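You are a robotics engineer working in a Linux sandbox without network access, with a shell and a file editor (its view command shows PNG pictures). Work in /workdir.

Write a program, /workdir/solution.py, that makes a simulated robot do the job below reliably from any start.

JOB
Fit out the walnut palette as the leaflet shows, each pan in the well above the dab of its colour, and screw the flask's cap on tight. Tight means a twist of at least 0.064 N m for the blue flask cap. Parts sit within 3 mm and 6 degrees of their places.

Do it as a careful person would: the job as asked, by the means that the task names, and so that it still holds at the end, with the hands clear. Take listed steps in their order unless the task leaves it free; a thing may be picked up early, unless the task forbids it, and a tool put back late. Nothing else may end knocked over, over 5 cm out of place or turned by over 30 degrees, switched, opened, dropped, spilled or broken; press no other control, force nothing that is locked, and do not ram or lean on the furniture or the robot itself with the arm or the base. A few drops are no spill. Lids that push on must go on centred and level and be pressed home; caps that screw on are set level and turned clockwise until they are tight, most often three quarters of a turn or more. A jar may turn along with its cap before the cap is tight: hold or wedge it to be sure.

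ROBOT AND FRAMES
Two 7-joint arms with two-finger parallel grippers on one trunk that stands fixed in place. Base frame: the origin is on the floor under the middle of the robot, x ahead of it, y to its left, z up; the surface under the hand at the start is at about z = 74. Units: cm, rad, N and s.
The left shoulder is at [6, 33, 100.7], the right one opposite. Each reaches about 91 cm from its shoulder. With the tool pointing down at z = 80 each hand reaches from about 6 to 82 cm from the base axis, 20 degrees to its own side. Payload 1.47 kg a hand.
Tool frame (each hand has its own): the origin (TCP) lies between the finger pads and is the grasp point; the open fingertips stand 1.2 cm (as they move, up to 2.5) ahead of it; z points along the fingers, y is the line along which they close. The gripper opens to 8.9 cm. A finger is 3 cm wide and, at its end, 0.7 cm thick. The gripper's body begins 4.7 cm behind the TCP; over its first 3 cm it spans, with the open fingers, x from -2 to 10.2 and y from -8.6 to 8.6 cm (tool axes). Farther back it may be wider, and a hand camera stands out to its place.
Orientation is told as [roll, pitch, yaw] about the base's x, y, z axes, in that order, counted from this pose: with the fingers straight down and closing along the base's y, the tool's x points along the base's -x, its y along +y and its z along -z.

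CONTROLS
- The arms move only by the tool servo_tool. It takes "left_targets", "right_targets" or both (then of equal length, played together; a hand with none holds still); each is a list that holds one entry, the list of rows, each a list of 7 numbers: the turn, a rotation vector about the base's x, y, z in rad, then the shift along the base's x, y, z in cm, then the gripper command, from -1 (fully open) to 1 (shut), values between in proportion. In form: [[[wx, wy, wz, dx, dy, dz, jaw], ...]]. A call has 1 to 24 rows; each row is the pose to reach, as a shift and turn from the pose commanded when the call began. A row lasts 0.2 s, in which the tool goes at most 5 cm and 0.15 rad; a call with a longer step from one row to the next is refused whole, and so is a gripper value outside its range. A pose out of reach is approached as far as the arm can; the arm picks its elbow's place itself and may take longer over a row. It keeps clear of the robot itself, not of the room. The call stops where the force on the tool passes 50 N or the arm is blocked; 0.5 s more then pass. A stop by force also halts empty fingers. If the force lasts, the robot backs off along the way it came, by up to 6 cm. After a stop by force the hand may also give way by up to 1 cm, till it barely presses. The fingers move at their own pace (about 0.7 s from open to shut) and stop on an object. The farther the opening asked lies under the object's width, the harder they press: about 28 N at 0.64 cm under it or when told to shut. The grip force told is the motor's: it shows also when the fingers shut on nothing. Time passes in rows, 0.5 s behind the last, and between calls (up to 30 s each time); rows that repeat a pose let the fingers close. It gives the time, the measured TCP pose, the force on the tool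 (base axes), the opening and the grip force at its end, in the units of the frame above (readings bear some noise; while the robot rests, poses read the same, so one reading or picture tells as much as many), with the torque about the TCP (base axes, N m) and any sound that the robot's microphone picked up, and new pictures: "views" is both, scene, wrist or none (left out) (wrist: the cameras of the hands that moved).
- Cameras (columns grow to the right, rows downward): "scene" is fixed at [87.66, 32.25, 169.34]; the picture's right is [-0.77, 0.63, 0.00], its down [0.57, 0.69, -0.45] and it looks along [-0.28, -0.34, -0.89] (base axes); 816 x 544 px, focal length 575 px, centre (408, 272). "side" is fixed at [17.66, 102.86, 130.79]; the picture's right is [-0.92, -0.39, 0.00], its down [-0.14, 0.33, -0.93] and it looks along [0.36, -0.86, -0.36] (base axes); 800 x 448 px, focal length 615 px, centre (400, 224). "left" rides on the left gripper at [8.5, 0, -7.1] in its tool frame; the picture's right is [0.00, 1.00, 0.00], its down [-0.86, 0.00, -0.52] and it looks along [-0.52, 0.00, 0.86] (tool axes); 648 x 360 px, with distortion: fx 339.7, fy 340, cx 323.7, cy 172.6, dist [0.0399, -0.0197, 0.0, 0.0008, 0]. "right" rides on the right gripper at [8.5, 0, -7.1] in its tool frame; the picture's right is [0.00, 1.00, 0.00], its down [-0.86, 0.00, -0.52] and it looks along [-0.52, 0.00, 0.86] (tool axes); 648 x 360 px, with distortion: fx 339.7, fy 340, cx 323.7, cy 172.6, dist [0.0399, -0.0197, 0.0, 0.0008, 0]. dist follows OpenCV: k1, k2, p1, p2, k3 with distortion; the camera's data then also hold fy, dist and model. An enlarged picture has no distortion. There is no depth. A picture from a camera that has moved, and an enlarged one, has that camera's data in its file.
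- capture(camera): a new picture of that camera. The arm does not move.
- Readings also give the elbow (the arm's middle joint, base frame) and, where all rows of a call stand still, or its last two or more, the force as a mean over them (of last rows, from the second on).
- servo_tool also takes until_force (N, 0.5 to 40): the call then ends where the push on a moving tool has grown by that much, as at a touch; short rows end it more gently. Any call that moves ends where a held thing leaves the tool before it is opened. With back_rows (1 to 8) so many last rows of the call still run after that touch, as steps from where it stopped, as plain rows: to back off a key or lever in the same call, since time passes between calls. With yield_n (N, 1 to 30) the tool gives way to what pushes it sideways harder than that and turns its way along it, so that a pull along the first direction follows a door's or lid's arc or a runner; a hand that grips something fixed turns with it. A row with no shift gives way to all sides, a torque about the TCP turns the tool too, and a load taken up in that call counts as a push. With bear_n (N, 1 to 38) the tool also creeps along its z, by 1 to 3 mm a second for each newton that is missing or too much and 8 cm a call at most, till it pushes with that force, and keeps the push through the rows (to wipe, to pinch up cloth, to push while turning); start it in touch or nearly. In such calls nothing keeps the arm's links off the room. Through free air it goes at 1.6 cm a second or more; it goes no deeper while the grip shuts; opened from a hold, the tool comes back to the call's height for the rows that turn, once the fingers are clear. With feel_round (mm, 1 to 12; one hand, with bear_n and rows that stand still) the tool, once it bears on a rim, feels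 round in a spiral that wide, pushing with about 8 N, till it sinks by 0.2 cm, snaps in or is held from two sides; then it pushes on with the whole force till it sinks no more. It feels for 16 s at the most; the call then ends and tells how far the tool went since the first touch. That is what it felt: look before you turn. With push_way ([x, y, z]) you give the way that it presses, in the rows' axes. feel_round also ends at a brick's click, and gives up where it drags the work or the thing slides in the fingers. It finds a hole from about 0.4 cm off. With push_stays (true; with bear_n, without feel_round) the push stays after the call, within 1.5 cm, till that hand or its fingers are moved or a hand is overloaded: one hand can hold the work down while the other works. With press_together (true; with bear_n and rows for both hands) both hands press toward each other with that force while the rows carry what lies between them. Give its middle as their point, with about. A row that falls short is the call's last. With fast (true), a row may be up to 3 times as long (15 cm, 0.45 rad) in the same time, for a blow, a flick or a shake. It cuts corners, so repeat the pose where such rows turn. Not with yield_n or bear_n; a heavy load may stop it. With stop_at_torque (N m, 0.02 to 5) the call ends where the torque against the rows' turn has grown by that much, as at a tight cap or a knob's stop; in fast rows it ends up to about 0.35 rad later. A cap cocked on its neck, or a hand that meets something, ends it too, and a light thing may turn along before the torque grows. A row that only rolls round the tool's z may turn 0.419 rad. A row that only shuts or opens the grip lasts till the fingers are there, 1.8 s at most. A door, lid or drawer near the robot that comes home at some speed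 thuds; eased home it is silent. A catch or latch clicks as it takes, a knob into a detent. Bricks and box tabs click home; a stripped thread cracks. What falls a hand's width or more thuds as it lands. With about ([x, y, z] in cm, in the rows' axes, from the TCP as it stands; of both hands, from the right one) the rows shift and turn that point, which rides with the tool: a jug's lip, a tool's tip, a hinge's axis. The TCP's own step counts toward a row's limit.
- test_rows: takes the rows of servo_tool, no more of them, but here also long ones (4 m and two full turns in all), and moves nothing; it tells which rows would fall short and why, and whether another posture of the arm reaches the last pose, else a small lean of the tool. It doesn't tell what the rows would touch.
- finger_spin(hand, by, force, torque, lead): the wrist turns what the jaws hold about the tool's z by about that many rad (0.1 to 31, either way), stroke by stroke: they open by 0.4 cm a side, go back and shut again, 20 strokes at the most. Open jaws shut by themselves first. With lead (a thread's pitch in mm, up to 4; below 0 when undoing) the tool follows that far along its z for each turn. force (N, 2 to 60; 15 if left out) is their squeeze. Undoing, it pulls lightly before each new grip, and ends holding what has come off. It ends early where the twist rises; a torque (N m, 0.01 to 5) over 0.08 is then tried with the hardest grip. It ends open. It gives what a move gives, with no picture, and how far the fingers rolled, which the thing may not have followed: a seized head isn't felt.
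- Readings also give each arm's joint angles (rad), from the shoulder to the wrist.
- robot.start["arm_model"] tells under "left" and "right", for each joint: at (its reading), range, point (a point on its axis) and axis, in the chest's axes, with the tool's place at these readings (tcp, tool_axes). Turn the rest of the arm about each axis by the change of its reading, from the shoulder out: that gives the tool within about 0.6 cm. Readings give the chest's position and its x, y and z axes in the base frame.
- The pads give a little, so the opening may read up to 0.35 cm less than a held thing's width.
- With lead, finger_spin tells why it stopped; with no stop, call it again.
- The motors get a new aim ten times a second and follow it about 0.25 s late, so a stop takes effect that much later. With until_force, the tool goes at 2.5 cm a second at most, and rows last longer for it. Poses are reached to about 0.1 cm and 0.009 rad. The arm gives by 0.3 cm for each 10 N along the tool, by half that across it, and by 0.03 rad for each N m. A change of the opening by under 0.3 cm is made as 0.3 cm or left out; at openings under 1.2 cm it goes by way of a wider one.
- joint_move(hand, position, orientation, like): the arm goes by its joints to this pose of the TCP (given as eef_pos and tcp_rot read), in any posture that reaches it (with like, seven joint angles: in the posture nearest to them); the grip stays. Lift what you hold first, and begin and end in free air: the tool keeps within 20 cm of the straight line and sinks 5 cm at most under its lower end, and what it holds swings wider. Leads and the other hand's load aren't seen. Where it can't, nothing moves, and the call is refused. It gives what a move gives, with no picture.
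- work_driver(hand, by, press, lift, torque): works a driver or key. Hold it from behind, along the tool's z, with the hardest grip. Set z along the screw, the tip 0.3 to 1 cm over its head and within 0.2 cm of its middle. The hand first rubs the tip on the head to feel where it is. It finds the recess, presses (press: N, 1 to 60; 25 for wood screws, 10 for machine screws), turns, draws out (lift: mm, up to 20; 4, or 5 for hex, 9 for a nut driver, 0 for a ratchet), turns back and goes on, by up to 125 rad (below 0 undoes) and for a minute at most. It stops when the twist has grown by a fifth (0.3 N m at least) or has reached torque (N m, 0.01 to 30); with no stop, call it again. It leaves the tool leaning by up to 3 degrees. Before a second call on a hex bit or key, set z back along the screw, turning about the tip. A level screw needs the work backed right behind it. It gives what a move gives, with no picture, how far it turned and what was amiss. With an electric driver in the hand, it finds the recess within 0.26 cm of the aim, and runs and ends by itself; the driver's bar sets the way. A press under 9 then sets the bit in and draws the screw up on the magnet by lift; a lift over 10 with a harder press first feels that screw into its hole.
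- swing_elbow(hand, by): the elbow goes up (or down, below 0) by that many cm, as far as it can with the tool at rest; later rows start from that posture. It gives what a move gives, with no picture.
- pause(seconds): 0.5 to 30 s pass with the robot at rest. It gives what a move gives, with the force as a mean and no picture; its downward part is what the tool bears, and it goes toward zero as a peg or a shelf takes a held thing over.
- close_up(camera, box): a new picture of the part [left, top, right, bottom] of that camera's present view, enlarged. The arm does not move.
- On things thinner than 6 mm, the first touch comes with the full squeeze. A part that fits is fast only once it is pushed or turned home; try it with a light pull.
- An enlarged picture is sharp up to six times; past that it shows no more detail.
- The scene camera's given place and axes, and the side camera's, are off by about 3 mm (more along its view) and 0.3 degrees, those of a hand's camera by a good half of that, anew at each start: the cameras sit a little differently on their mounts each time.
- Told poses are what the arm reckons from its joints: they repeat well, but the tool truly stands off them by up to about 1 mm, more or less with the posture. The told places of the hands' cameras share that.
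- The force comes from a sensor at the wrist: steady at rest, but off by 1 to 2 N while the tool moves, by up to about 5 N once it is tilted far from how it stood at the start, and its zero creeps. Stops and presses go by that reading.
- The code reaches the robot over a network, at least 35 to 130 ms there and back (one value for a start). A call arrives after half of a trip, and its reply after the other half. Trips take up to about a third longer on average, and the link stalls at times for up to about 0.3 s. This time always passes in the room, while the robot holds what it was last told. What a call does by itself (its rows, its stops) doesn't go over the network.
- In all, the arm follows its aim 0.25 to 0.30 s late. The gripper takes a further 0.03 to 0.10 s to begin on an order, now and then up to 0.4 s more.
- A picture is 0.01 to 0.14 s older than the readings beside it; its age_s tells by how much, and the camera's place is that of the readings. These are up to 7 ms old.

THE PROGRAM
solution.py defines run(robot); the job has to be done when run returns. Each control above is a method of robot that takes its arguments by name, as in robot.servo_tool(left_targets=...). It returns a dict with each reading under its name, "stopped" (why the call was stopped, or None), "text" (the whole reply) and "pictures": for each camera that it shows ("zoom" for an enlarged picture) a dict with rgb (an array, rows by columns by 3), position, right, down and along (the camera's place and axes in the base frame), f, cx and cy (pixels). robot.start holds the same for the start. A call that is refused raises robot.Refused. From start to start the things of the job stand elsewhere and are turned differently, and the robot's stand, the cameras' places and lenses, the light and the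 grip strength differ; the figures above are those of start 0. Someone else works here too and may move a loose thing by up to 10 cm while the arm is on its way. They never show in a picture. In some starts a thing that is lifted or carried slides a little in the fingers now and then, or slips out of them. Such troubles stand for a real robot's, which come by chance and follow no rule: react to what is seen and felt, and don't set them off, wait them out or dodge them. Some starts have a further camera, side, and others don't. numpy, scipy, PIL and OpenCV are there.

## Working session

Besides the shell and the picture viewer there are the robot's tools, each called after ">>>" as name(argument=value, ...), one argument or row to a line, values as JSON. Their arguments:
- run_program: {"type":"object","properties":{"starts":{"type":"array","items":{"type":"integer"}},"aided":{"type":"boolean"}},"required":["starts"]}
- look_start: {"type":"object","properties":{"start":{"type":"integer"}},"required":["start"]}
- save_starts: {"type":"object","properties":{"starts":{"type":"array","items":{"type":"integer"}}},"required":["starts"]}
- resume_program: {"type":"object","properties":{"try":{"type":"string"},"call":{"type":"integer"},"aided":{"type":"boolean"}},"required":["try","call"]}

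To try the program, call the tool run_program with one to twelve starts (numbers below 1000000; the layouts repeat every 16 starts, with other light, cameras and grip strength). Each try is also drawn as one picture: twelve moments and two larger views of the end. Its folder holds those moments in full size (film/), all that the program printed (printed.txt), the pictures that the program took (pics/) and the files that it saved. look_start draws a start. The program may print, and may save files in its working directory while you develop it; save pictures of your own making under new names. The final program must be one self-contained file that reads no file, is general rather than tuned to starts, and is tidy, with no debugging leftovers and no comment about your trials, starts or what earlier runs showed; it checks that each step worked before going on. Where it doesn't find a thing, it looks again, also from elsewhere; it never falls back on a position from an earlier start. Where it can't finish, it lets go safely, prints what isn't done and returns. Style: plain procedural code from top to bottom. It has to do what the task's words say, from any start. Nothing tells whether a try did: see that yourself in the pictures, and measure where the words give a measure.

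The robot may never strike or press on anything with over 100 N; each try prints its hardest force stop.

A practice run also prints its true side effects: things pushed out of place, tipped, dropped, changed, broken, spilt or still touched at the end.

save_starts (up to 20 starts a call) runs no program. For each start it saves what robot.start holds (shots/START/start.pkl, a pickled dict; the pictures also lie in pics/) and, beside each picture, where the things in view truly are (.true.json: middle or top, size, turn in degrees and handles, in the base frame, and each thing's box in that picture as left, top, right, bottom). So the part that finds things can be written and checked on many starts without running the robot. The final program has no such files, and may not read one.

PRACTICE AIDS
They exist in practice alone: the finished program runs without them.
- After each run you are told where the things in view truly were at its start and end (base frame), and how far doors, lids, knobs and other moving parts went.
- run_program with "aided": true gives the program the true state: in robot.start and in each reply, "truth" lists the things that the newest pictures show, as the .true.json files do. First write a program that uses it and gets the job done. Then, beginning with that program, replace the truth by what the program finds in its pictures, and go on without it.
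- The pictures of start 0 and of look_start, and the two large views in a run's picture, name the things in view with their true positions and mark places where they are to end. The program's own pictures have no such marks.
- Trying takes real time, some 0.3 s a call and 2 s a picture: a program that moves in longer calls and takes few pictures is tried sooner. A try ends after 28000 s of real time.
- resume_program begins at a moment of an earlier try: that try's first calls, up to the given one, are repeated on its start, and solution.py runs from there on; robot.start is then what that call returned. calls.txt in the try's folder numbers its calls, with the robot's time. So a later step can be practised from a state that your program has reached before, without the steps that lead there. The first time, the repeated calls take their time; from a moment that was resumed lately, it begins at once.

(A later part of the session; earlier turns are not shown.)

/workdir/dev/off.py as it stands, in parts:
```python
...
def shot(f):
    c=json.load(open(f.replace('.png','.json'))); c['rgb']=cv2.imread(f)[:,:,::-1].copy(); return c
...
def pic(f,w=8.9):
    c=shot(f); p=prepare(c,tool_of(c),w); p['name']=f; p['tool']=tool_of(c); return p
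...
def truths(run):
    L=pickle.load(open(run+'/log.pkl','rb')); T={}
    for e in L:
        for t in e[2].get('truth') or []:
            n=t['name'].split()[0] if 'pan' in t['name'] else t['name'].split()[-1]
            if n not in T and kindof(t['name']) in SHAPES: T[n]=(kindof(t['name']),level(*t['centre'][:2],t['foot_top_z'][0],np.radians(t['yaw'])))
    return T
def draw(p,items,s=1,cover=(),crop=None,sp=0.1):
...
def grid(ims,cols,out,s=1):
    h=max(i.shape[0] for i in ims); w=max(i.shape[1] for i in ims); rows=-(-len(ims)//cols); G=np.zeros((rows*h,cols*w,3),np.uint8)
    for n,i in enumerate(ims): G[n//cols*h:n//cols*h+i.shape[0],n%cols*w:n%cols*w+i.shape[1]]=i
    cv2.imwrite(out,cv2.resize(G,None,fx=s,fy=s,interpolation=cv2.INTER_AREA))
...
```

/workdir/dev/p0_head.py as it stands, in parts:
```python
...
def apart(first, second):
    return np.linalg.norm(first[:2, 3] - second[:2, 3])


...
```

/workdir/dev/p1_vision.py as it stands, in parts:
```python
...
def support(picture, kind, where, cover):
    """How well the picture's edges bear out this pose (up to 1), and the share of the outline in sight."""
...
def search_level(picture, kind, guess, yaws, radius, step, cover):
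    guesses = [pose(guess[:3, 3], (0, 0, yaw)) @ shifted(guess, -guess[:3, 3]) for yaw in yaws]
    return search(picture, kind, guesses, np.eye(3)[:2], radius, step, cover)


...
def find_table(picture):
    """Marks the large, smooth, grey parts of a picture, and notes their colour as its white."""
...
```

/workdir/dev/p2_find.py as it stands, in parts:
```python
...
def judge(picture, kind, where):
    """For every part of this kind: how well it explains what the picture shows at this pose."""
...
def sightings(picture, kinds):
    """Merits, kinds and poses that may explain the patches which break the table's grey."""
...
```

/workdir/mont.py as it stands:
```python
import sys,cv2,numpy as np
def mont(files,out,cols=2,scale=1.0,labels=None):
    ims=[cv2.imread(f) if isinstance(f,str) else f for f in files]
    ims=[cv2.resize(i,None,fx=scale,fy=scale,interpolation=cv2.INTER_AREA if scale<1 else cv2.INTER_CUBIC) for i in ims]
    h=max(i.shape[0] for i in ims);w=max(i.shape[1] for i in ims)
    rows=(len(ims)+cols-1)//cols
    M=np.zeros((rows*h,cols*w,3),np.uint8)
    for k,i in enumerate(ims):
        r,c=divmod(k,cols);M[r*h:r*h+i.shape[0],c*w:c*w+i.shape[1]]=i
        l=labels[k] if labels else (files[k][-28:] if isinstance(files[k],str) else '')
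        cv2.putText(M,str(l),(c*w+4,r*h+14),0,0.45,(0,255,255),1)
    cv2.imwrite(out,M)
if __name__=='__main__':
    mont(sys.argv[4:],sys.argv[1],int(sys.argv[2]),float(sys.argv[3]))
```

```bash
                seen, beside = colour_at(picture, dab), colour_at(picture, paper)
                weight = 0.1 if beside.min() > 240 else 1.0
                misfits[well] += weight * np.array([colour_misfit(picture, seen, beside, 0.85, name) for name in colours])
                misfits[well, well] -= 0.04 * weight
                weights[well] += weight
    return {colours[colour]: WELLS[well] for well, colour in zip(*linear_sum_assignment(misfits / weights[:, None]))}
'''
s=s.replace("ON_TABLE = (1.0, 1.0, 0.1, 0.003, 0.003, 0.3)\n","""ON_TABLE = (1.0, 1.0, 0.03, 0.002, 0.002, 0.3)
CELL = 0.5
CELLS = np.dstack(np.meshgrid(np.arange(15, 105, CELL), np.arange(-80, 80, CELL), TABLE_Z, indexing='ij')).reshape(180, 320, 3)
""")
open('dev/p2_find.py','w').write(s)
E
cat >> dev/p3_arm.py <<'E'


def camera_pose(shot):
    matrix = pose(shot['position'])
    matrix[:3, :3] = np.array([shot['right'], shot['down'], shot['along']]).T
    return matrix


def note_readings(job, reply):
    for hand, arm in job['arms'].items():
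        arm['now'] = pose(reply[hand + '_eef_pos'], Rotation.from_euler('xyz', reply[hand + '_tcp_rot']).as_rotvec()) @ DOWN
        arm['width'] = reply[hand + '_width']
        arm['joints'] = np.array(reply[hand + '_joint angles'])  # DBG
    job['t'] = reply['t']  # DBG
    return reply


def look(job, hand, part=None):
    """A picture from a hand's camera, enlarged to a part [left, top, right, bottom] of its view if one is given."""
    arm, robot = job['arms'][hand], job['robot']
    shot = robot.close_up(camera=hand, box=part)['pictures']['zoom'] if part else robot.capture(camera=hand)['pictures'][hand]
    arm['now'] = camera_pose(shot) @ np.linalg.inv(arm['mount'])
    picture = prepare(shot, arm['now'], arm['width'])
    picture['eye'] -= arm['now'][:3, :3] @ arm['offset']
    return picture


def look_closely(job, hand, picture, points):
    height, width = picture['rgb'].shape[:2]
    pixels = np.clip(project(picture, points), 0, (width, height))
    half = np.clip(0.58 * (np.ptp(pixels, axis=0) / (width, height)).max(), 0.15, 0.5) * np.array([width, height])
    middle = np.clip((pixels.min(axis=0) + pixels.max(axis=0)) / 2, half, (width, height) - half)
    return look(job, hand, [int(edge) for edge in np.r_[middle - half, middle + half]])


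def lean_and_wrist(arm, tool):
    """The tool's lean as a level rotation vector, and how far its camera is turned from pointing away from the shoulder."""
    lean = np.cross((0, 0, -1), tool[:3, 2])
    lean /= np.sinc(np.arccos(np.clip(-tool[2, 2], -1, 1)) / np.pi)
    camera = turn(-lean) @ tool[:3, 0]
    return lean, wrap(np.arctan2(camera[1], camera[0]) - azimuth(arm, tool))


def between(arm, start, goal, step):
    """Poses along the straight line to the goal, turning the way that the wrist's range allows."""
    (lean, wrist), (last_lean, last_wrist) = lean_and_wrist(arm, start), lean_and_wrist(arm, goal)
    yaw, last_yaw = azimuth(arm, start) + wrist + np.pi, azimuth(arm, goal) + last_wrist + np.pi
    angle = abs(last_yaw - yaw) + np.linalg.norm(last_lean - lean)
    count = int(max(np.linalg.norm(goal[:3, 3] - start[:3, 3]) / step, angle / 0.12)) + 1
    return [pose(start[:3, 3] + share * (goal[:3, 3] - start[:3, 3]), lean + share * (last_lean - lean))
            @ level(0, 0, 0, yaw + share * (last_yaw - yaw)) @ DOWN for share in np.arange(1, count + 1) / count]


def send(job, hand, poses, **options):
    arm = job['arms'][hand]
    rows = [[*turn_vector(where[:3, :3] @ arm['now'][:3, :3].T), *(where[:3, 3] - arm['now'][:3, 3]), arm['jaw']] for where in poses]
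    return note_readings(job, job['robot'].servo_tool(**{hand + '_targets': [np.array(rows).tolist()]}, **options))


def glide(job, hand, goal, step=3.5, **options):
    """Moves the tool straight to the goal. Returns False if something stopped it."""
    arm = job['arms'][hand]
    for _ in range(6):
        path = between(arm, arm['now'], goal, step)
        reply = send(job, hand, path[:24], **options)
        if reply['stopped']:
            say(job, 'stop', hand, reply['stopped'], arm['now'][:3, 3], goal[:3, 3], arm['joints']) if not options else None  # DBG
            return False
        if len(path) <= 24:
            return True
    return False


def rise(job, hand, height):
    return glide(job, hand, shifted(job['arms'][hand]['now'], (0, 0, height)), 2.0)


def set_opening(job, hand, width):
    arm = job['arms'][hand]
    arm['jaw'] = float(np.clip(1 - 2 * width / OPEN, -1, 1))
    send(job, hand, [arm['now']])
    return arm['width']


def staging(arm, tool):
    """An upright pose in free air, above the tool's pose or nearer to the shoulder."""
    shoulder, heading = arm['points'][0, :2], azimuth(arm, tool)
    radius = np.clip(np.linalg.norm(tool[:2, 3] - shoulder), 28, 60)
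    x, y = shoulder + radius * np.array([np.cos(heading), np.sin(heading)])
    wrist = np.clip(lean_and_wrist(arm, tool)[1], -2.75, 2.75)
    return level(x, y, max(tool[2, 3], TABLE_Z + 22), heading + wrist + np.pi) @ DOWN


def swing(job, hand, goal):
    """Takes an empty hand through free air to a high pose, by its joints."""
    arm = job['arms'][hand]
    if arm['now'][2, 3] < TABLE_Z + 20:
        if arm['now'][2, 3] < TABLE_Z + 9.5:
            rise(job, hand, TABLE_Z + 10 - arm['now'][2, 3])
        glide(job, hand, staging(arm, arm['now']))
    joints = posture(arm, goal)
    try:
        orientation = Rotation.from_matrix((goal @ DOWN)[:3, :3]).as_euler('xyz')
        reply = job['robot'].joint_move(hand=hand, position=goal[:3, 3].tolist(), orientation=orientation.tolist(),
                                        **({} if joints is None else {'like': joints.tolist()}))
    except job['robot'].Refused as refusal:
        say(job, 'refused', hand, goal[:3, 3], refusal)  # DBG
        return glide(job, hand, goal)
    return not note_readings(job, reply)['stopped']


def park(job, hand):
    goal = level(33, 43 * HANDS[hand], TABLE_Z + 31, 1.2 * HANDS[hand]) @ DOWN
    if np.linalg.norm(job['arms'][hand]['now'][:3, 3] - goal[:3, 3]) > 2:
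        swing(job, hand, goal)


def travel(job, hand, goal):
    """Parks the other hand and takes this empty one to the goal from above."""
    arm = job['arms'][hand]
    park(job, 'left' if hand == 'right' else 'right')
    above = staging(arm, goal)
    near = apart(arm['now'], goal) < 4 and len(between(arm, arm['now'], goal, 3.5)) < 5
    if not near and not swing(job, hand, above):
        return False
    return (not near and np.allclose(above, goal, atol=0.01)) or glide(job, hand, goal)
E
cat > dev/p4_plan.py <<'E'


# ---------------------------------------------------------------- planning

HOVER = 7.0
LEANS = (0.0, 0.2, -0.2, 0.42, 0.6)


def cloud(kind, where):
    """Points that fill a thing."""
    length, width, height = SIZES[kind]
    lines = [np.linspace(-size / 2, size / 2, int(size / 0.45) + 2) for size in (length, width)]
    points = np.array(list(itertools.product(*lines, (height,) if kind == 'palette' else (0, height / 2, height))))
    if not PERIODS[kind]:
        points[:, :2] /= np.maximum(1, np.linalg.norm(points[:, :2], axis=1, keepdims=True) / (length / 2))
    return apply(where, points)


def footprint(kind, where, margin):
    local = apply(np.linalg.inv(where), CELLS)
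    return np.all(np.abs(local - (0, 0, SIZES[kind][2] / 2)) < SIZES[kind] / 2 + margin, axis=2)


def obstacles(job, leave=None, with_palette=True):
    """Points of all that a hand must keep clear of. Beyond the bare table, leaflets and walls are taken to rise steeply."""
    things = [(KINDS[name], thing['pose']) for name, thing in loose_parts(job).items()]
    known = np.any([footprint(kind, where, 1.3) for kind, where in things + [('palette', job['palette'])]], axis=0)
    bare = cv2.morphologyEx(((job['bare'] > 0.45 * job['seen']) | known).astype(np.uint8), cv2.MORPH_OPEN, np.ones((7, 7), np.uint8))
    edge = (bare * CELLS[..., 0]).max(axis=0).astype(np.float32)
    beyond = CELLS[..., 0] - cv2.erode(edge[None], np.ones((1, 9), np.uint8)) - 0.5
    clutter = cv2.erode(((job['bare'] == 0) & (job['seen'] > 0) & ~known).astype(np.uint8), np.ones((2, 2), np.uint8)) > 0
    heights = np.where(beyond > 0, np.minimum(1.75 * beyond, 26), 2.6 * (clutter & (CELLS[..., 0] > 24)))
    points = [(CELLS + heights[..., None] * (0, 0, 1))[heights > 0]]
    points += [cloud(KINDS[name], thing['pose']) for name, thing in loose_parts(job).items() if name != leave]
    points += [cloud(KINDS[name], job['palette'] @ where) for name, where in job['placed'].items() if name != leave]
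    return np.vstack(points + [cloud('palette', job['palette'])] * with_palette)


def clearance(points, tool, width, opening, load=None):
    """The least gap between the points and a hand whose fingers move between two openings, with the points of its load."""
    near = points[np.abs(points[:, :2] - tool[:2, 3]).max(axis=1) < 17]
    local = apply(np.linalg.inv(tool), near)
    folded = np.column_stack([local[:, 0], np.abs(local[:, 1]), local[:, 2]])
    tip = fingertip(width)
    boxes = [((-1.58, width / 2, -4.7), (1.58, opening / 2 + 0.7, tip)),
             ((-1.7, width / 2, -4.7), (1.7, opening / 2 + 1.0, tip - 1.6)),
             ((-1.9, 0, -4.7), (1.9, max(opening / 2 + 1.6, 5.0), tip - 4.6)),
             ((-2.2, 0, -12), (2.2, 6.5 + opening / 4, -4.7)), ((0, 0, -12), (10.4, 3.0, -4.7)), ((-5, 0, -35), (5, 5, -7.7))]
    gaps = [np.maximum(low - folded, folded - high).max(axis=1).min(initial=9) for low, high in np.array(boxes)]
    if load is not None:
        gaps.append(np.maximum(load.min(axis=0) - local, local - load.max(axis=0)).max(axis=1).min(initial=9))
    return min(gaps)


def strain(arm, tool, points, width, opening):
    """How awkward it is to work at this pose and above it; infinite where it can't be done."""
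    if abs(lean_and_wrist(arm, tool)[1]) > 2.75 or np.linalg.norm((tool[:3, 3] - 28 * tool[:3, 2] - arm['points'][0])[:2]) > 76:
        return np.inf
    poses = [tool, shifted(tool, (0, 0, HOVER))]
    gap = min(clearance(points, where, width, opening) for where in poses)
    if gap < -0.1:
        return np.inf
    cost = 2 * max(0.0, 0.7 - gap)
    for where in poses:
        joints = posture(arm, where)
        if joints is None or abs(joints[6]) > 2.75 or joints[3] < 0.78:
            return np.inf
        cost += 0.5 * max(0.0, abs(joints[6]) - 2.2) + max(0.0, 1.15 - joints[3])
    return cost


def grips(kind, lean, final):
    """Ways to hold a part with this lean: the tool's pose in the part's frame, the width held and a cost."""
    quarters = {'pan': (0, 2) if final else (0, 1, 2, 3), 'dish': (1, 3), 'brush': (0, 2),
                'cup': np.arange(8) / 2, 'cap': np.arange(8) / 2}.get(kind, (0, 1, 2, 3))
    for quarter in quarters:
        width = 1.12 if kind == 'brush' else SIZES[kind][1 - int(quarter) % 2]
        height = (GRIP_HEIGHTS[kind] if final or kind == 'flask' else min(GRIP_HEIGHTS[kind], 0.3)) + 1.45 * abs(np.sin(lean))
        for shift in (0, 0.4, -0.4) if kind == 'pan' else (0,):
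            tool = (level(-1.5 * (kind == 'brush'), 0, 0, quarter * np.pi / 2) @ pose((shift, 0, height), (0, lean, 0))
                    @ DOWN @ pose((0, 0, -fingertip(width))))
            yield {'tool': tool, 'width': width, 'cost': 3 * abs(lean) + 0.5 * abs(shift) + 0.15 * width}


def variants(kind, where):
    """The poses in which a part looks the same."""
    return [where @ level(0, 0, 0, yaw) for yaw in np.arange(0, 2 * np.pi - 0.01, PERIODS[kind] or np.pi / 4)]


def picks(job, kind, source, lean, final, points):
    for (hand, arm), grip in itertools.product(job['arms'].items(), grips(kind, lean, final)):
        for roll in (0, 0.2, -0.2) if kind == 'brush' and not lean else (0,):
            rolled = pose((0, 0, 0.6 + 0.9 * abs(roll)), (roll, 0, 0)) @ pose((0, 0, -0.6))
            cost = strain(arm, source @ rolled @ grip['tool'], points, grip['width'], grip['width'] + 1.5)
            if cost < np.inf:
                yield dict(grip, hand=hand, take=rolled @ grip['tool'], cost=grip['cost'] + cost + 5 * abs(roll))


def best_move(job, name, source, goals, final, points, goal_points, limit=np.inf):
    """The cheapest way for one hand to take a part from the source to one of the goals, or None."""
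    kind, best = KINDS[name], None
    for lean in LEANS:
        if 3 * abs(lean) >= limit or (final and abs(lean) > (0 if kind == 'cap' else 0.3)):
            break
        for pick in sorted(picks(job, kind, source, lean, final, points), key=lambda pick: pick['cost']):
            arm = job['arms'][pick['hand']]
            for goal in goals:
                if pick['cost'] < limit:
                    cost = pick['cost'] + strain(arm, goal @ pick['tool'], goal_points, pick['width'], pick['width'] + 0.7)
                    cost += 0.05 * abs(lean_and_wrist(arm, goal @ pick['tool'])[1] - lean_and_wrist(arm, source @ pick['take'])[1])
                    if cost < limit:
                        best, limit = dict(pick, goal=goal, cost=cost, final=final), cost
    return best


def free_spots(kind, points, start, end):
    """Places on the table with room for a part and a hand, those on the way first."""
    spots = [np.array([x, y]) for x in range(32, 64, 3) for y in range(-36, 37, 3)]
    rooms = [np.linalg.norm(points[:, :2] - spot, axis=1).min() - SIZES[kind].max() / 2 for spot in spots]
    costs = [np.linalg.norm(spot - start[:2, 3]) + np.linalg.norm(spot - end[:2, 3]) + 0.6 * np.linalg.norm(spot - (38, 0))
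             + 8 * max(0.0, 4.5 - room) for spot, room in zip(spots, rooms)]
    return [spots[i] for i in np.argsort(costs) if rooms[i] > 1.5]


def plan(job, name, source):
    """The next move for a part: into its place if one hand can do that well, else to a spot from where one can."""
    kind, seat = KINDS[name], job['palette'] @ seat_of(job, name)
    points, seat_points = obstacles(job, name), obstacles(job, name, with_palette=False)
    direct = best_move(job, name, source, variants(kind, seat), True, points, seat_points)
    limit = direct['cost'] - 1.2 if direct else np.inf
    if limit < 1.0:
        return direct
    for x, y in free_spots(kind, points, source, seat)[:12:2]:
        onward = []
        for yaw in np.arange(0, PERIODS[kind] or 0.1, np.pi / 4):
            move = best_move(job, name, level(x, y, TABLE_Z, yaw), variants(kind, seat), True, points, seat_points, limit)
            onward += [(move['cost'], level(x, y, TABLE_Z, yaw))] if move else []
        least = min((cost for cost, _ in onward), default=0)
        goals = [goal for cost, spot in onward if cost < least + 0.4 for goal in variants(kind, spot)]
        relay = goals and best_move(job, name, source, goals, False, points, points, limit - least + 0.6)
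        if relay:
            return relay
    return direct


def seat_of(job, name):
    """Where a part is to end, in the palette's frame."""
    if name == 'cap':
        return seat_of(job, 'flask') @ pose((0, 0, 5.35))
    return level(*job['seats'][name], PALETTE_HEIGHT - DEPTHS[KINDS[name]], 0)
E
cat > dev/p5_job.py <<'E'


# ---------------------------------------------------------------- looking round

# Where the left hand looks from (x, y, heading); the right hand takes the mirrored poses.
SURVEY = ((50, 42, np.pi), (64, 42, np.pi / 2), (56, 22, np.pi / 2), (33, 13, 0), (55, 4, 0), (56, 8, -np.pi / 2), (56, 42, -np.pi / 2))
SECOND_SURVEY = ((45, 15, np.pi), (64, 15, np.pi), (64, 42, np.pi), (42, 35, np.pi / 2), (42, 0, np.pi / 2), (42, 25, -np.pi / 2),
                 (64, 25, -np.pi / 2), (50, 42, -0.6))


def survey(job, stations):
    """Pictures of the whole table from both hands. The open fingers in them tell how each camera really sits."""
    pictures = []
    for hand, side in HANDS.items():
        arm, own = job['arms'][hand], []
        park(job, 'left' if hand == 'right' else 'right')
        set_opening(job, hand, OPEN)
        for x, y, heading in stations:
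            if swing(job, hand, level(x, y * side, TABLE_Z + 32, heading * side) @ DOWN):
                own.append(look(job, hand))
        fingers = [fit([(picture, [])], 'fingers', picture['tool'], (0.3, 0.3, 0.3, 0.003, 0.003, 0.003), reach=0.3) for picture in own]
        if own:
            offset = np.median([(np.linalg.inv(picture['tool']) @ where)[:3, 3] for picture, where in zip(own, fingers)], axis=0)
            arm['offset'] = arm['offset'] + offset
            for picture in own:
                picture['eye'] -= picture['tool'][:3, :3] @ offset
        pictures += own
    absorb(job, pictures)
    return pictures


def views_of(job, place, height, count):
    """Pictures of a place from up to this many sides, each with the hand that gets there more easily."""
    points = obstacles(job)
    for heading in np.array([0, 4, 2, 6, 1, 5, 3, 7]) * np.pi / 4:
        tool = level(*place[:2, 3], TABLE_Z + height, heading) @ pose((8.5 - 0.45 * (height + 7), 0, 0)) @ DOWN
        cost, hand = min((strain(arm, shifted(tool, (0, 0, -3)), points, OPEN, OPEN) + 0.01 * abs(tool[1, 3] - arm['points'][0, 1]), hand)
                         for hand, arm in job['arms'].items())
        if count and cost < np.inf and travel(job, hand, tool):
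            count -= 1
            set_opening(job, hand, OPEN)
            yield look(job, hand)


def locate(job, name):
    """The loose part of this name; looks near where it last was, then everywhere, if it is not known."""
    if name not in loose_parts(job) and name in job['last']:
        for picture in views_of(job, job['last'][name], 22, 4):
            absorb(job, [picture])
            if name in loose_parts(job):
                break
    for stations in (SECOND_SURVEY, SURVEY):
        if name not in loose_parts(job):
            survey(job, stations)
    return loose_parts(job).get(name)


# ---------------------------------------------------------------- handling

def take(job, name, thing, move):
    """Looks at a loose part from above, grips it and lifts it a little. Returns its pose in the hand, or None."""
    hand, kind, planned = move['hand'], KINDS[name], thing['pose']
    arm = job['arms'][hand]
    job['last'][name] = planned
    if not travel(job, hand, shifted(planned @ move['take'], (0, 0, HOVER))):
        return None
    set_opening(job, hand, OPEN)
    absorb(job, [look(job, hand)])
    say(job, 'hover', name, hand, 'merit %.2f' % thing['merits'][name], 'moved', thing['pose'][:3, 3] - planned[:3, 3], arm['joints'])  # DBG
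    if loose_parts(job).get(name) is not thing or apart(thing['pose'], planned) > 1:
        return None
    source = thing['pose'] if PERIODS[kind] else shifted(planned, thing['pose'][:3, 3] - planned[:3, 3])
    source = level(*source[:2, 3], TABLE_Z, yaw_of(source))
    if not close_on(job, hand, kind, source @ move['take'], move['width']):
        return None
    job['held'], job['things'] = name, [other for other in job['things'] if apart(other['pose'], source) > 1.7]
    job['bare'] += 20 * footprint(kind, source, 1.3)
    rise(job, hand, 1.0)
    return np.linalg.inv(move['tool'])


def close_on(job, hand, kind, tool, width):
    """Goes down round a part and grips it. Backs off if something is in the way or the width is not the part's."""
    set_opening(job, hand, width + 1.5)
    glide(job, hand, shifted(tool, (0, 0, min(SIZES[kind][2] + 1.0, 5.0))))
    glide(job, hand, tool, 0.5, until_force=6.0)
    if job['arms'][hand]['now'][2, 3] < tool[2, 3] + 0.25:
        reached = set_opening(job, hand, width - 0.5 if kind == 'sponge' else 0)
        say(job, 'closed %.2f' % reached, job['arms'][hand]['now'][:3, 3] - tool[:3, 3])  # DBG
        if kind == 'sponge' or abs(reached - width) < 0.3:
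            return True
        set_opening(job, hand, max(reached, width) + 1.0)
    say(job, 'no grip', job['arms'][hand]['now'][:3, 3] - tool[:3, 3])  # DBG
    rise(job, hand, HOVER)
    return False


def in_hand(job, hand, kind, held, closely):
    """A picture, and the held part's pose in the hand as it shows there (None if it is gone)."""
    picture = look(job, hand)
    tool = picture['tool']
    expected = tool @ held
    views = [(picture, [])]
    if closely:
        views.append((look_closely(job, hand, picture, np.vstack(bodies_of(kind, expected))), []))
    middle = pose(apply(held, (0, 0, SIZES[kind][2] / 2)))
    swung = [tool @ middle @ pose(vector=(0, angle, 0)) @ np.linalg.inv(middle) @ held for angle in np.arange(-6, 7) * 0.1]
    slid = search(picture, kind, swung, tool[:3, ::2][:, :2].T, 1.2, 0.08)[1]
    pivot = np.abs(held[1, :3])
    options = []
    for start, play, bonus in ((expected, 0.002, 0.04), (shifted(expected, slid[:3, 3] - expected[:3, 3]), 0.002, 0.03), (slid, 0.1, 0.0)):
        where = fit(views, kind, start, np.r_[0.3, 0.3, 0.3, 0.002 + play * pivot[:2], 0.005], reach=0.12)
        options.append((np.mean([support(view, kind, where, [])[0] for view, _ in views]) + bonus, where))
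    score, where = max(options, key=lambda option: option[0])
    job['hand'] = np.array([option[0] for option in options])  # DBG
    return picture, np.linalg.inv(tool) @ where if score > 0.5 else None


def carry(job, hand, name, held, goal):
    """Takes the held part over to the goal, no higher than it has to."""
    arm, load, points = job['arms'][hand], cloud(KINDS[name], held), obstacles(job, name)
    tool, options = goal @ np.linalg.inv(held), []
    for z in max(arm['now'][2, 3], tool[2, 3]) + np.arange(0, 12, 1.0):
        start, end = [shifted(where, (0, 0, z - where[2, 3])) for where in (arm['now'], tool)]
        gap = min(clearance(points, where, arm['width'], arm['width'], load) for where in [start] + between(arm, start, end, 1.5))
        options.append((min(gap, 1.3) - 0.01 * z, start, end))
        if gap > 1.3:
            break
    _, start, end = max(options, key=lambda option: option[0])
    say(job, 'carry z %.1f gap %.2f' % (start[2, 3], _ + 0.01 * start[2, 3]))  # DBG
    return all(glide(job, hand, where) for where in (start, end))


def let_go(job, hand):
    set_opening(job, hand, job['arms'][hand]['width'] + (1.2 if job['held'] == 'sponge' else 0.7))
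    job['held'] = None
    rise(job, hand, HOVER)


def put_down(job, hand, name, held, spot):
    """Sets the held part on the table at this spot."""
    kind = KINDS[name]
    if carry(job, hand, name, held, shifted(spot, (0, 0, 1))):
        held = in_hand(job, hand, kind, held, False)[1]
        if held is not None:
            glide(job, hand, shifted(spot, (0, 0, 0.6)) @ np.linalg.inv(held), 1.5)
            glide(job, hand, shifted(spot, (0, 0, -0.3)) @ np.linalg.inv(held), 0.2, until_force=3.0)
    job['last'][name] = job['arms'][hand]['now']
    let_go(job, hand)
    set_opening(job, hand, OPEN)
    absorb(job, [look(job, hand)])


def over_palette(job, hand, name, held, seat):
    """Carries the held part over its seat, wherever the palette now is. Returns its pose in the hand, or None."""
    kind = KINDS[name]
    above = shifted(seat, (0, 0, DEPTHS.get(kind, 1.05) + 2.5))
    for _ in range(3):
        believed = job['palette']
        if not carry(job, hand, name, held, believed @ above):
            return None
        picture, held = in_hand(job, hand, kind, held, False)
        if held is None:
            return None
        found = track_palette(job, picture, believed, picture['fingers'] + bodies_of(kind, picture['tool'] @ held))
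        say(job, 'over', name, found, np.array(job['quality']), job['palette'][:3, 3] - believed[:3, 3], job['hand'], held[:3, 3], job['arms'][hand]['joints'])  # DBG
        if found and apart(job['palette'], believed) < 1.5:
            return held
        if not found:
            glide(job, hand, staging(job['arms'][hand], job['arms'][hand]['now']))
            picture = look(job, hand)
            find_table(picture)
            find_palette(job, [picture], bodies_of(kind, picture['tool'] @ held))
    return None


def line_up(job, hand, name, held, aim):
    """Steers the held part to a pose in the palette's frame, measuring both in the same pictures."""
    kind, arm = KINDS[name], job['arms'][hand]
    corners = box(*SIZES[kind][:2], 0, 0)
    glide(job, hand, shifted(job['palette'] @ aim, (0, 0, 0.25)) @ np.linalg.inv(held), 1.0)
    for round_ in range(6):
        if round_ in (0, 2):
            picture, held = in_hand(job, hand, kind, held, True)
            if held is None:
                return None
        else:
            picture = look(job, hand)
        if not track_palette(job, picture, job['palette'], picture['fingers'] + bodies_of(kind, picture['tool'] @ held), 0.3):
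            return None
        error = np.linalg.inv(job['palette'] @ aim) @ picture['tool'] @ held
        miss = np.abs(apply(error, corners) - corners).max(axis=0) if PERIODS[kind] else np.abs(error[:3, 3])
        say(job, '  line', error[:3, 3], turn_vector(error), 'held', held[:3, 3], job['hand'], np.array(job['quality']), '%.2f' % job['palette'][2, 3])  # DBG
        if (miss[:2].max() < 0.028 + 0.004 * round_ and miss[2] < 0.3) or round_ == 5:
            break
        goal = job['palette'] @ aim @ np.linalg.inv(held)
        if abs(error[2, 3]) < 0.07:
            goal[2, 3] = arm['now'][2, 3]
        glide(job, hand, goal)
    return held


def foot_height(job, hand, held):
    return (np.linalg.inv(job['palette']) @ job['arms'][hand]['now'] @ held)[2, 3] - PALETTE_HEIGHT


def insert(job, hand, name, held, seat):
    """Lowers the held part into its pocket; where it lands on the rim, it tries again a little to one side."""
    kind, arm = KINDS[name], job['arms'][hand]
    depth = DEPTHS[kind]
    for along, across in ((0, 0), (0, 0), (1, 0), (-1, 0), (0, 1), (0, -1), (2, 0), (-2, 0), (1, 1), (-1, -1), (1, -1), (-1, 1)):
        aside = 0.055 * job['palette'][:3, :3].T @ arm['now'][:3, :2] @ (along, across)
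        held = line_up(job, hand, name, held, shifted(seat, (*aside[:2], depth + 0.17)))
        if held is None:
            return None
        glide(job, hand, shifted(arm['now'], (0, 0, -foot_height(job, hand, held) - depth - 0.12)), 0.15, until_force=3.0)
        say(job, 'insert', name, along, across, 'foot %.2f' % foot_height(job, hand, held))  # DBG
        look(job, hand); say(job, '   down', (np.linalg.inv(job['palette'] @ seat) @ arm['now'] @ held)[:3, 3])  # DBG
        if foot_height(job, hand, held) < -min(0.6 * depth, depth - 0.3) - 0.1 * (kind != 'brush'):
            return held
        rise(job, hand, 0.3 - foot_height(job, hand, held))
    return None


def seen_in_place(job, name, picture):
    """The pose in which a picture shows a placed part, in the palette's frame, and how sure that is."""
    kind, seat = KINDS[name], job['palette'] @ job['placed'][name]
    view = dict(picture, floor=job['palette'][2, 3] + PALETTE_HEIGHT + 0.05)
    cover = picture['fingers'] + [body for body in placed_bodies(job, job['palette'], name)
                                  if apart(pose(body.mean(axis=0)), pose(picture['eye'])) < apart(seat, pose(picture['eye']))]
    where = fit([(view, cover)], kind, seat, (0.3, 0.3, 0.1, 0.05, 0.05, 0.1), reach=0.25)
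    return np.linalg.inv(job['palette']) @ where, support(view, kind, where, cover)


def screw_cap(job, hand, held, seat):
    arm = job['arms'][hand]
    picture = look(job, hand)
    cover = picture['fingers'] + bodies_of('cap', picture['tool'] @ held)
    flask = fit([(dict(picture, floor=TABLE_Z + PALETTE_HEIGHT + 0.1), cover)], 'flask', job['palette'] @ job['placed']['flask'], (0.1, 0.1, 0.05, 0.003, 0.003, 0.03))
    neck = apply(np.linalg.inv(job['palette']) @ flask, (0, 0, SIZES['flask'][2]))
    say(job, 'neck', neck)  # DBG
    held = line_up(job, hand, 'cap', held, shifted(seat, neck - seat[:3, 3] + (0, 0, 0.2)))
    if held is None:
        return False
    glide(job, hand, shifted(arm['now'], (0, 0, -1.6)), 0.15, until_force=4.0)
    say(job, 'cap down', foot_height(job, hand, held) + 1.4)  # DBG
    for _ in range(3):
        reply = note_readings(job, job['robot'].finger_spin(hand=hand, by=12.0, force=25.0, torque=0.1, lead=3.0))
        say(job, 'spin', reply['text'][:700], foot_height(job, hand, held) + 1.4)  # DBG
        if reply['stopped']:
            break
    arm['jaw'] = 1 - 2 * arm['width'] / OPEN
    return True


def fit_in(job, name):
    """Gets one part from the table into its place. Returns whether that worked."""
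    for _ in range(7):
        thing = locate(job, name)
        move = thing and plan(job, name, thing['pose'])
        if not move:
            return False
        say(job, 'PLAN', name, move['hand'], 'final' if move['final'] else 'relay', 'cost %.2f' % move['cost'], thing['pose'][:2, 3], move['goal'][:2, 3], 'lean %.2f' % np.arccos(-move['take'][2, 2]))  # DBG
        hand, held = move['hand'], None
        seat = np.linalg.inv(job['palette']) @ move['goal']
        held = take(job, name, thing, move)
        if held is None:
            continue
        if not move['final']:
            put_down(job, hand, name, held, move['goal'])
            continue
        held = over_palette(job, hand, name, held, seat)
        done = held is not None and (screw_cap(job, hand, held, seat) if name == 'cap' else insert(job, hand, name, held, seat) is not None)
        job['last'][name] = job['arms'][hand]['now']
        let_go(job, hand)
        if done:
            job['placed'][name] = seat
            set_opening(job, hand, OPEN)
            picture = look(job, hand)
            track_palette(job, picture, job['palette'], picture['fingers'])
            where, sure = seen_in_place(job, name, picture)
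            error = np.linalg.inv(seat) @ where
            say(job, 'SEATED', name, error[:3, 3], turn_vector(error), np.array(sure))  # DBG
            return True
        say(job, 'FAILED', name)  # DBG
    return False


def run(robot):
    robot = Log(robot)  # DBG
    job = {'robot': robot, 'arms': {hand: arm_of(robot.start, hand) for hand in HANDS}, 'things': [], 'placed': {}, 'last': {},
           'held': None, 'seen': np.zeros(CELLS.shape[:2], int), 'bare': np.zeros(CELLS.shape[:2], int)}
    note_readings(job, robot.start)
    for hand, arm in job['arms'].items():
        arm.update(jaw=-1.0, offset=np.zeros(3), mount=np.linalg.inv(arm['now']) @ camera_pose(robot.start['pictures'][hand]))
    pictures = survey(job, SURVEY)
    if not find_palette(job, pictures):
        pictures = survey(job, SECOND_SURVEY)
        if not find_palette(job, pictures):
            print('Nothing is done: the palette was not found.')
            return
    job['seats'] = dict(POCKETS, **read_dabs(job, pictures))
    say(job, 'palette', job['palette'][:3, 3], np.degrees(yaw_of(job['palette'])), [job['seats'][n] for n in WARM + COOL] == WELLS, [arm['offset'] for arm in job['arms'].values()])  # DBG
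    say(job, {n: (round(t['merits'][n], 2), t['pose'][:2, 3].round(1).tolist()) for n, t in loose_parts(job).items()})  # DBG
    for name in WARM + COOL + ('dish', 'sponge', 'brush', 'cup', 'flask', 'cap'):
        if not fit_in(job, name):
            print('Not done:', name)
            break
    for hand in HANDS:
        park(job, hand)
    robot.save()  # DBG
    print(' ' * 2500)  # DBG
E
cat > dev/dbg.py <<'E'
import pickle, time
np.set_printoptions(precision=3, suppress=True, linewidth=250)
class Log:
    def __init__(s,robot):
        s.r=robot; s.start=robot.start; s.Refused=robot.Refused; s.log=[('start',{},s.strip(robot.start))]
    def strip(s,r):
        o={k:v for k,v in r.items() if k!='pictures'}
        o['pictures']={c:{a:b for a,b in p.items() if a!='rgb'} for c,p in (r.get('pictures') or {}).items()}
        return o
    def __getattr__(s,n):
        f=getattr(s.r,n)
        def g(**k):
            r=f(**k); s.log.append((n,k,s.strip(r)))
            if len(s.log)%40==0: s.save()
            return r
        return g
    def save(s): pickle.dump(s.log,open('log.pkl','wb'))
def say(job,*a): print('[%d %.0f]'%(len(getattr(job.get('robot'),'log',[]))-1,job.get('t',0)),*a,flush=True)
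E
cat > dev/build.py <<'E'
import sys,glob,re
src=''.join(open(f).read() for f in sorted(glob.glob('/workdir/dev/p[0-9]_*.py')))
if 'final' in sys.argv:
    src=''.join(l for l in src.splitlines(True) if not l.rstrip().endswith('# DBG'))
    src=src.replace('.Refused as refusal:','.Refused:')
else:
    src+='\n\n'+open('/workdir/dev/dbg.py').read()
    for f in sys.argv[1:]: src+='\n'+open(f).read()
compile(src,'solution.py','exec'); open('/workdir/solution.py','w').write(src); print(len(src.splitlines()),'lines')
E
echo "exec(open('/workdir/dev/dbg.py').read())" >> dev/off.py
cat > tmp/y2.py <<'E'
exec(open('/workdir/dev/off.py').read())
for run_ in sorted(glob.glob('runs/009_*'))[int(sys.argv[1])::2]:
    T=truths(run_); t=time.time(); S=pickle.load(open(run_+'/log.pkl','rb'))[0][2]
    job={'arms': {hand: arm_of(S, hand) for hand in HANDS}, 'things': [], 'placed': {}, 'last': {},'held': None, 'seen': np.zeros(CELLS.shape[:2], int), 'bare': np.zeros(CELLS.shape[:2], int)}
    P=[pic(f) for f in sorted(glob.glob(run_+'/pics/*t.png')) if shot(f)['position'][2]>112 and int(f.split('/')[-1][:3])>2]
    absorb(job,P); t1=time.time(); ok=find_palette(job,P); t2=time.time(); job['seats']=dict(POCKETS,**read_dabs(job,P)); L=loose_parts(job)
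    print(run_[-2:],'%.0f %.0fs'%(t1-t,t2-t1),ok,np.array(job['quality']),'pal err %.2f %.3f'%(apart(job['palette'],T['palette'][1]),wrap(yaw_of(job['palette'])-yaw_of(T['palette'][1]))),[job['seats'][n] for n in WARM+COOL]==WELLS,'missing',[n for n in KINDS if n not in L],'wrong',[n for n in L if n in T and apart(L[n]['pose'],T[n][1])>.7],'low %.2f'%min(L[n]['merits'][n] for n in L),'false',sorted(['%.2f %s'%max((v,k) for k,v in th['merits'].items()) for th in job['things'] if all(apart(th['pose'],o['pose'])>2 for o in L.values())])[-2:])
    o=[]; t=time.time()
    for n in WARM+COOL+('dish','sponge','brush','cup','flask','cap'):
        if n in L:
            m=plan(job,n,L[n]['pose']); o.append('%s:%s'%(n[:3],'NONE' if not m else m['hand'][0]+('' if m['final'] else '>')+'%.1f'%m['cost']+('~%.1f'%np.arccos(-m['take'][2,2]) if m['take'][2,2]>-.99 else '')))
            job['bare']+=20*footprint(KINDS[n],L[n]['pose'],1.3); job['things']=[x for x in job['things'] if apart(x['pose'],L[n]['pose'])>1.7]
        if n=='purple':
            O=obstacles(job); im=np.zeros((180,320,3),np.uint8); O=O[np.argsort(O[:,2])]; i=((O[:,0]-15)*2).round().astype(int).clip(0,179); j=((O[:,1]+80)*2).round().astype(int).clip(0,319)
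            im[i,j]=cv2.applyColorMap(np.clip((O[:,2]-74)*9+30,0,255).astype(np.uint8)[:,None],cv2.COLORMAP_JET)[:,0]; cv2.imwrite(f'tmp/map{run_[-2:]}.png',im[::-1,::-1])
        job['placed'][n]=seat_of(job,n)
    print('    %.0fs'%(time.time()-t),' '.join(o),flush=True)
E
export OMP_NUM_THREADS=1 OPENBLAS_NUM_THREADS=1; (python3 tmp/y2.py 0 > tmp/o1 2>&1 &  python3 tmp/y2.py 1 > tmp/o2 2>&1; wait); cat tmp/o1 tmp/o2; python3 mont.py tmp/a.png 4 1.2 tmp/map*.png
```

```text
17 20 1s True [0.837 0.859] pal err 0.27 -0.002 True missing ['cup'] wrong [] low 0.58 false ['0.57 sponge', '0.58 sponge']
    5s pur:r1.1~0.2 pin:l1.3 red:l1.3 ora:l1.5 yel:r1.4 bla:l0.5 bro:l1.4 blu:l1.5 tea:r1.4 gre:l1.4 dis:r1.0 spo:r0.4 bru:r0.2 fla:r0.4 cap:r1.7
19 16 1s True [0.808 1.   ] pal err 0.13 -0.010 True missing [] wrong ['orange'] low 0.55 false ['0.42 black', '0.47 sponge']
    17s pur:l0.5 pin:l1.3 red:l1.3 ora:l2.4~0.2 yel:l>1.6~0.4 bla:l1.1~0.2 bro:l1.3 blu:l1.3 tea:l1.9~0.2 gre:l1.7 dis:l1.0 spo:r1.4~0.2 bru:l0.9~0.2 cup:r0.6 fla:r2.5~0.2 cap:r2.0
21 16 1s True [0.815 1.   ] pal err 0.39 0.001 True missing [] wrong [] low 0.59 false ['0.41 cup', '0.51 black']
    5s pur:l0.5 pin:l1.3 red:l1.4 ora:l1.4 yel:l1.4 bla:l0.5 bro:l1.4 blu:l1.4 tea:l1.8 gre:l1.7 dis:r1.1 spo:r0.4 bru:r1.2~0.2 cup:r0.6 fla:r0.7 cap:r>1.4~0.2
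26 16 1s True [0.746 0.866] pal err 0.12 0.002 True missing [] wrong [] low 0.59 false ['0.33 sponge', '0.38 black']
    6s pur:l1.0 pin:r1.4 red:l1.4 ora:l1.3 yel:l1.3 bla:r0.7 bro:l1.3 blu:l1.3 tea:l1.3 gre:l1.3 dis:r1.0 spo:r0.4 bru:r0.6 cup:r0.6 fla:r0.4 cap:r1.7
28 17 1s True [0.834 0.866] pal err 0.12 0.000 True missing [] wrong [] low 0.51 false ['0.36 sponge', '0.38 cup']
    12s pur:l0.5 pin:l1.3 red:l2.2~0.2 ora:l1.4 yel:l1.3 bla:l0.5 bro:l1.4 blu:l1.4 tea:l1.3 gre:l1.3 dis:r1.1 spo:r0.4 bru:r1.3~0.2 cup:r0.6 fla:r0.4 cap:r1.7
30 17 1s True [0.814 1.   ] pal err 0.07 -0.005 True missing ['flask'] wrong [] low 0.56 false ['0.46 cup', '0.52 sponge']
    12s pur:l0.5 pin:l2.2 red:r1.4 ora:l1.4 yel:l1.4 bla:l1.7~0.2 bro:l1.3 blu:l1.4 tea:l1.4 gre:r1.3 dis:r1.1 spo:r0.4 bru:r1.0~0.2 cup:r0.6 cap:r1.7
18 18 1s True [0.754 0.907] pal err 0.38 -0.002 True missing [] wrong [] low 0.46 false ['0.40 brown', '0.46 sponge']
    16s pur:r0.7 pin:NONE red:l1.4 ora:l1.3 yel:l1.3 bla:l0.5 bro:l1.3 blu:l1.5 tea:l1.4 gre:l1.4 dis:r1.0 spo:r0.5 bru:r1.0~0.2 cup:r0.6 fla:r0.4 cap:r1.7
20 17 1s True [0.742 1.   ] pal err 0.29 -0.010 True missing ['brown'] wrong [] low 0.51 false ['0.55 sponge', '0.58 sponge']
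    4s pur:r1.3~0.2 pin:r1.6 red:l2.0~0.2 ora:r1.4 yel:l1.4 bla:r0.5 blu:r1.3 tea:l1.3 gre:l1.3 dis:r1.1 spo:r1.3~0.2 bru:r0.3 cup:r0.6 fla:r0.4 cap:r>1.0~0.2
23 18 1s True [0.791 0.899] pal err 0.07 0.003 True missing ['flask'] wrong [] low 0.59 false ['0.39 brush', '0.41 black']
    6s pur:l0.5 pin:l1.3 red:l1.4 ora:l1.3 yel:l1.4 bla:l0.5 bro:r1.4 blu:l1.3 tea:r1.3 gre:l1.3 dis:r1.0 spo:l0.4 bru:r0.8 cup:l1.9~0.2 cap:l1.7
27 16 1s True [0.823 0.948] pal err 0.13 0.007 True missing [] wrong [] low 0.54 false ['0.47 sponge', '0.49 black']
    5s pur:l0.5 pin:l1.4 red:l1.4 ora:r1.7 yel:l1.7 bla:r>2.7~0.6 bro:l1.4 blu:l1.3 tea:l1.4 gre:l1.5 dis:r1.1 spo:r0.4 bru:r1.5~0.2 cup:r0.7 fla:l0.4 cap:r1.7
29 19 1s True [0.825 1.   ] pal err 0.21 -0.002 True missing [] wrong [] low 0.54 false ['0.40 black', '0.41 red']
    33s pur:r0.5 pin:r1.4 red:r2.4~0.2 ora:l>0.3 yel:r2.2~0.2 bla:r0.5 bro:r1.4 blu:l>1.5~0.4 tea:r2.2 gre:r2.2~0.2 dis:r1.0 spo:r0.4 bru:NONE cup:r0.6 fla:r1.5 cap:r1.7
31 18 1s True [0.807 0.962] pal err 0.18 -0.000 True missing [] wrong [] low 0.46 false ['0.41 black', '0.58 sponge']
    7s pur:r1.7 pin:l1.3 red:l1.4 ora:r1.3 yel:l2.0 bla:l0.5 bro:l1.3 blu:r1.4 tea:l1.4 gre:l>1.1~0.2 dis:r1.4 spo:r0.4 bru:r0.7 cup:r0.6 fla:r0.4 cap:r1.7
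```

View /workdir/tmp/a.png

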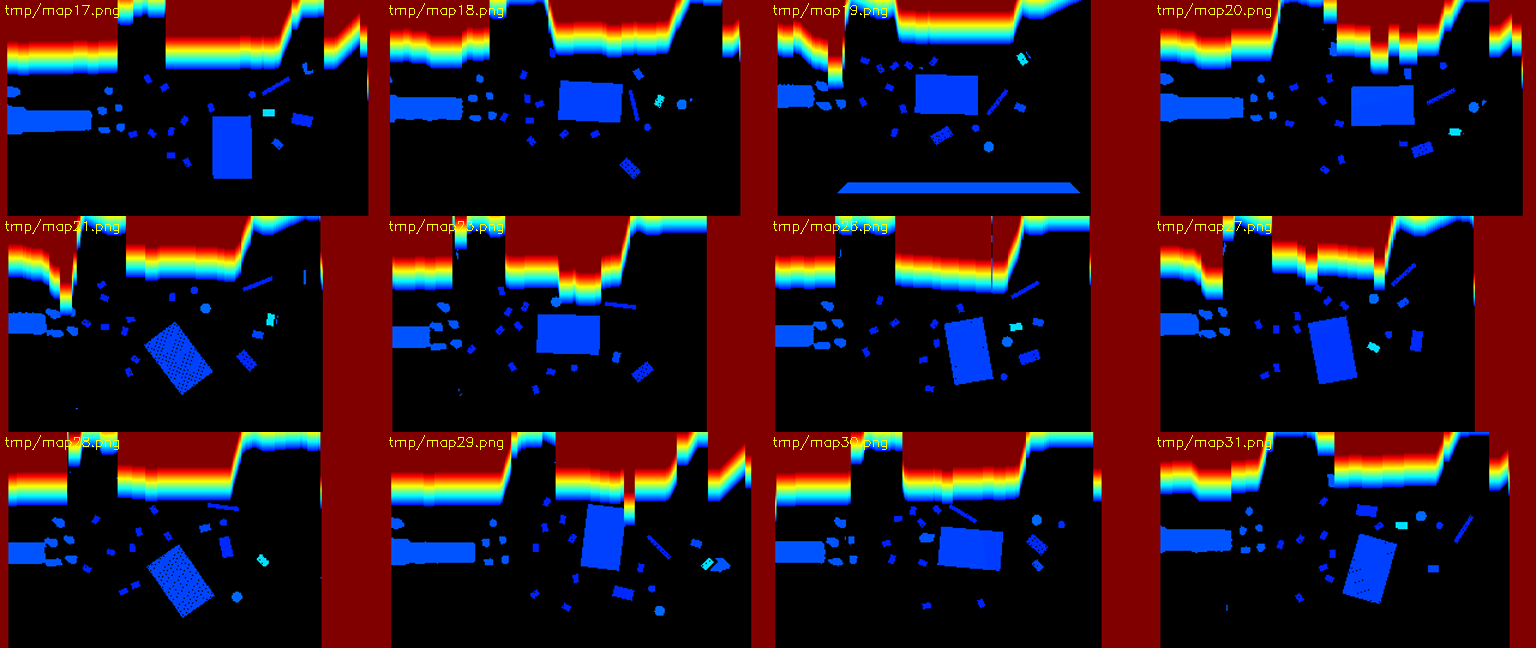

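```bash
cd /workdir && cat > tmp/y3.py <<'E'
exec(open('/workdir/dev/off.py').read())
ims=[]
for s,n in ((19,'orange'),(20,'brown'),(30,'flask'),(23,'flask'),(18,'pink')):
    run_=f'runs/009_start{s}'; T=truths(run_); k,W=T[n]; row=[]
    for f in sorted(glob.glob(run_+'/pics/*t.png')):
        if shot(f)['position'][2]<112 or int(f.split('/')[-1][:3])<3: continue
        p=pic(f)
        if support(p,k,W,p['fingers'])[1]<.6: continue
        find_table(p); F=fit([(p,p['fingers'])],k,search_level(p,k,W,[0],.6,.15,p['fingers'])[1],ON_TABLE); j,w=judge(p,k,F)
        S=[(round(m,2),kk) for m,kk,ww in sightings(p,[k]) if apart(ww,W)<2]
        print(s,n,W[:2,3],f[-13:],'sup',np.array(support(p,k,F,p['fingers'])),'merit %.2f w %.0f'%(j[n],w),max(j,key=j.get),S)
        p['rgb'][p['table']]*=[.8,1,1]
        row.append(draw(p,[],2,crop=(W[:3,3]+[0,0,2],120,90)).copy())
    ims+=(row+[np.zeros((1,1,3),np.uint8)]*6)[:6]
grid(ims,6,'tmp/a.png')
E
python3 tmp/y3.py
```

```text
19 orange [79.5 40.2] 004_right.png sup [0.623 1.   ] merit 0.51 w 16 yellow []
19 orange [79.5 40.2] /031_left.png sup [0.707 1.   ] merit 0.67 w 42 orange [(np.float64(0.68), 'pan')]
19 orange [79.5 40.2] /036_left.png sup [0.744 1.   ] merit 0.71 w 8 yellow [(np.float64(0.72), 'pan')]
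20 brown [ 75.2 -15.1] 004_right.png sup [0.642 1.   ] merit 0.61 w 28 brown []
30 flask [60.2 13.2] 009_right.png sup [0.719 1.   ] merit 0.63 w 47 flask []
30 flask [60.2 13.2] /028_left.png sup [0.679 1.   ] merit 0.43 w 6 flask []
30 flask [60.2 13.2] /035_left.png sup [0.826 1.   ] merit 0.58 w 6 flask []
23 flask [69.4 -4.7] 004_right.png sup [0.686 1.   ] merit 0.29 w 5 flask []
23 flask [69.4 -4.7] 009_right.png sup [0.698 1.   ] merit 0.64 w 9 flask []
23 flask [69.4 -4.7] 011_right.png sup [0.771 1.   ] merit 0.52 w 30 flask []
23 flask [69.4 -4.7] /027_left.png sup [0.772 0.704] merit 0.40 w 30 flask []
23 flask [69.4 -4.7] /032_left.png sup [0.855 1.   ] merit 0.67 w 53 flask []
23 flask [69.4 -4.7] /035_left.png sup [0.788 0.802] merit 0.48 w 24 flask []
18 pink [82.2  9.2] 004_right.png sup [0.678 0.812] merit 0.58 w 22 pink [(np.float64(0.6), 'pan')]
18 pink [82.2  9.2] 009_right.png sup [0.645 1.   ] merit 0.63 w 40 pink [(np.float64(0.63), 'pan')]
18 pink [82.2  9.2] /028_left.png sup [0.724 1.   ] merit 0.55 w 24 pink [(np.float64(0.53), 'pan')]
18 pink [82.2  9.2] /033_left.png sup [0.843 1.   ] merit 0.77 w 50 pink [(np.float64(0.77), 'pan')]
```

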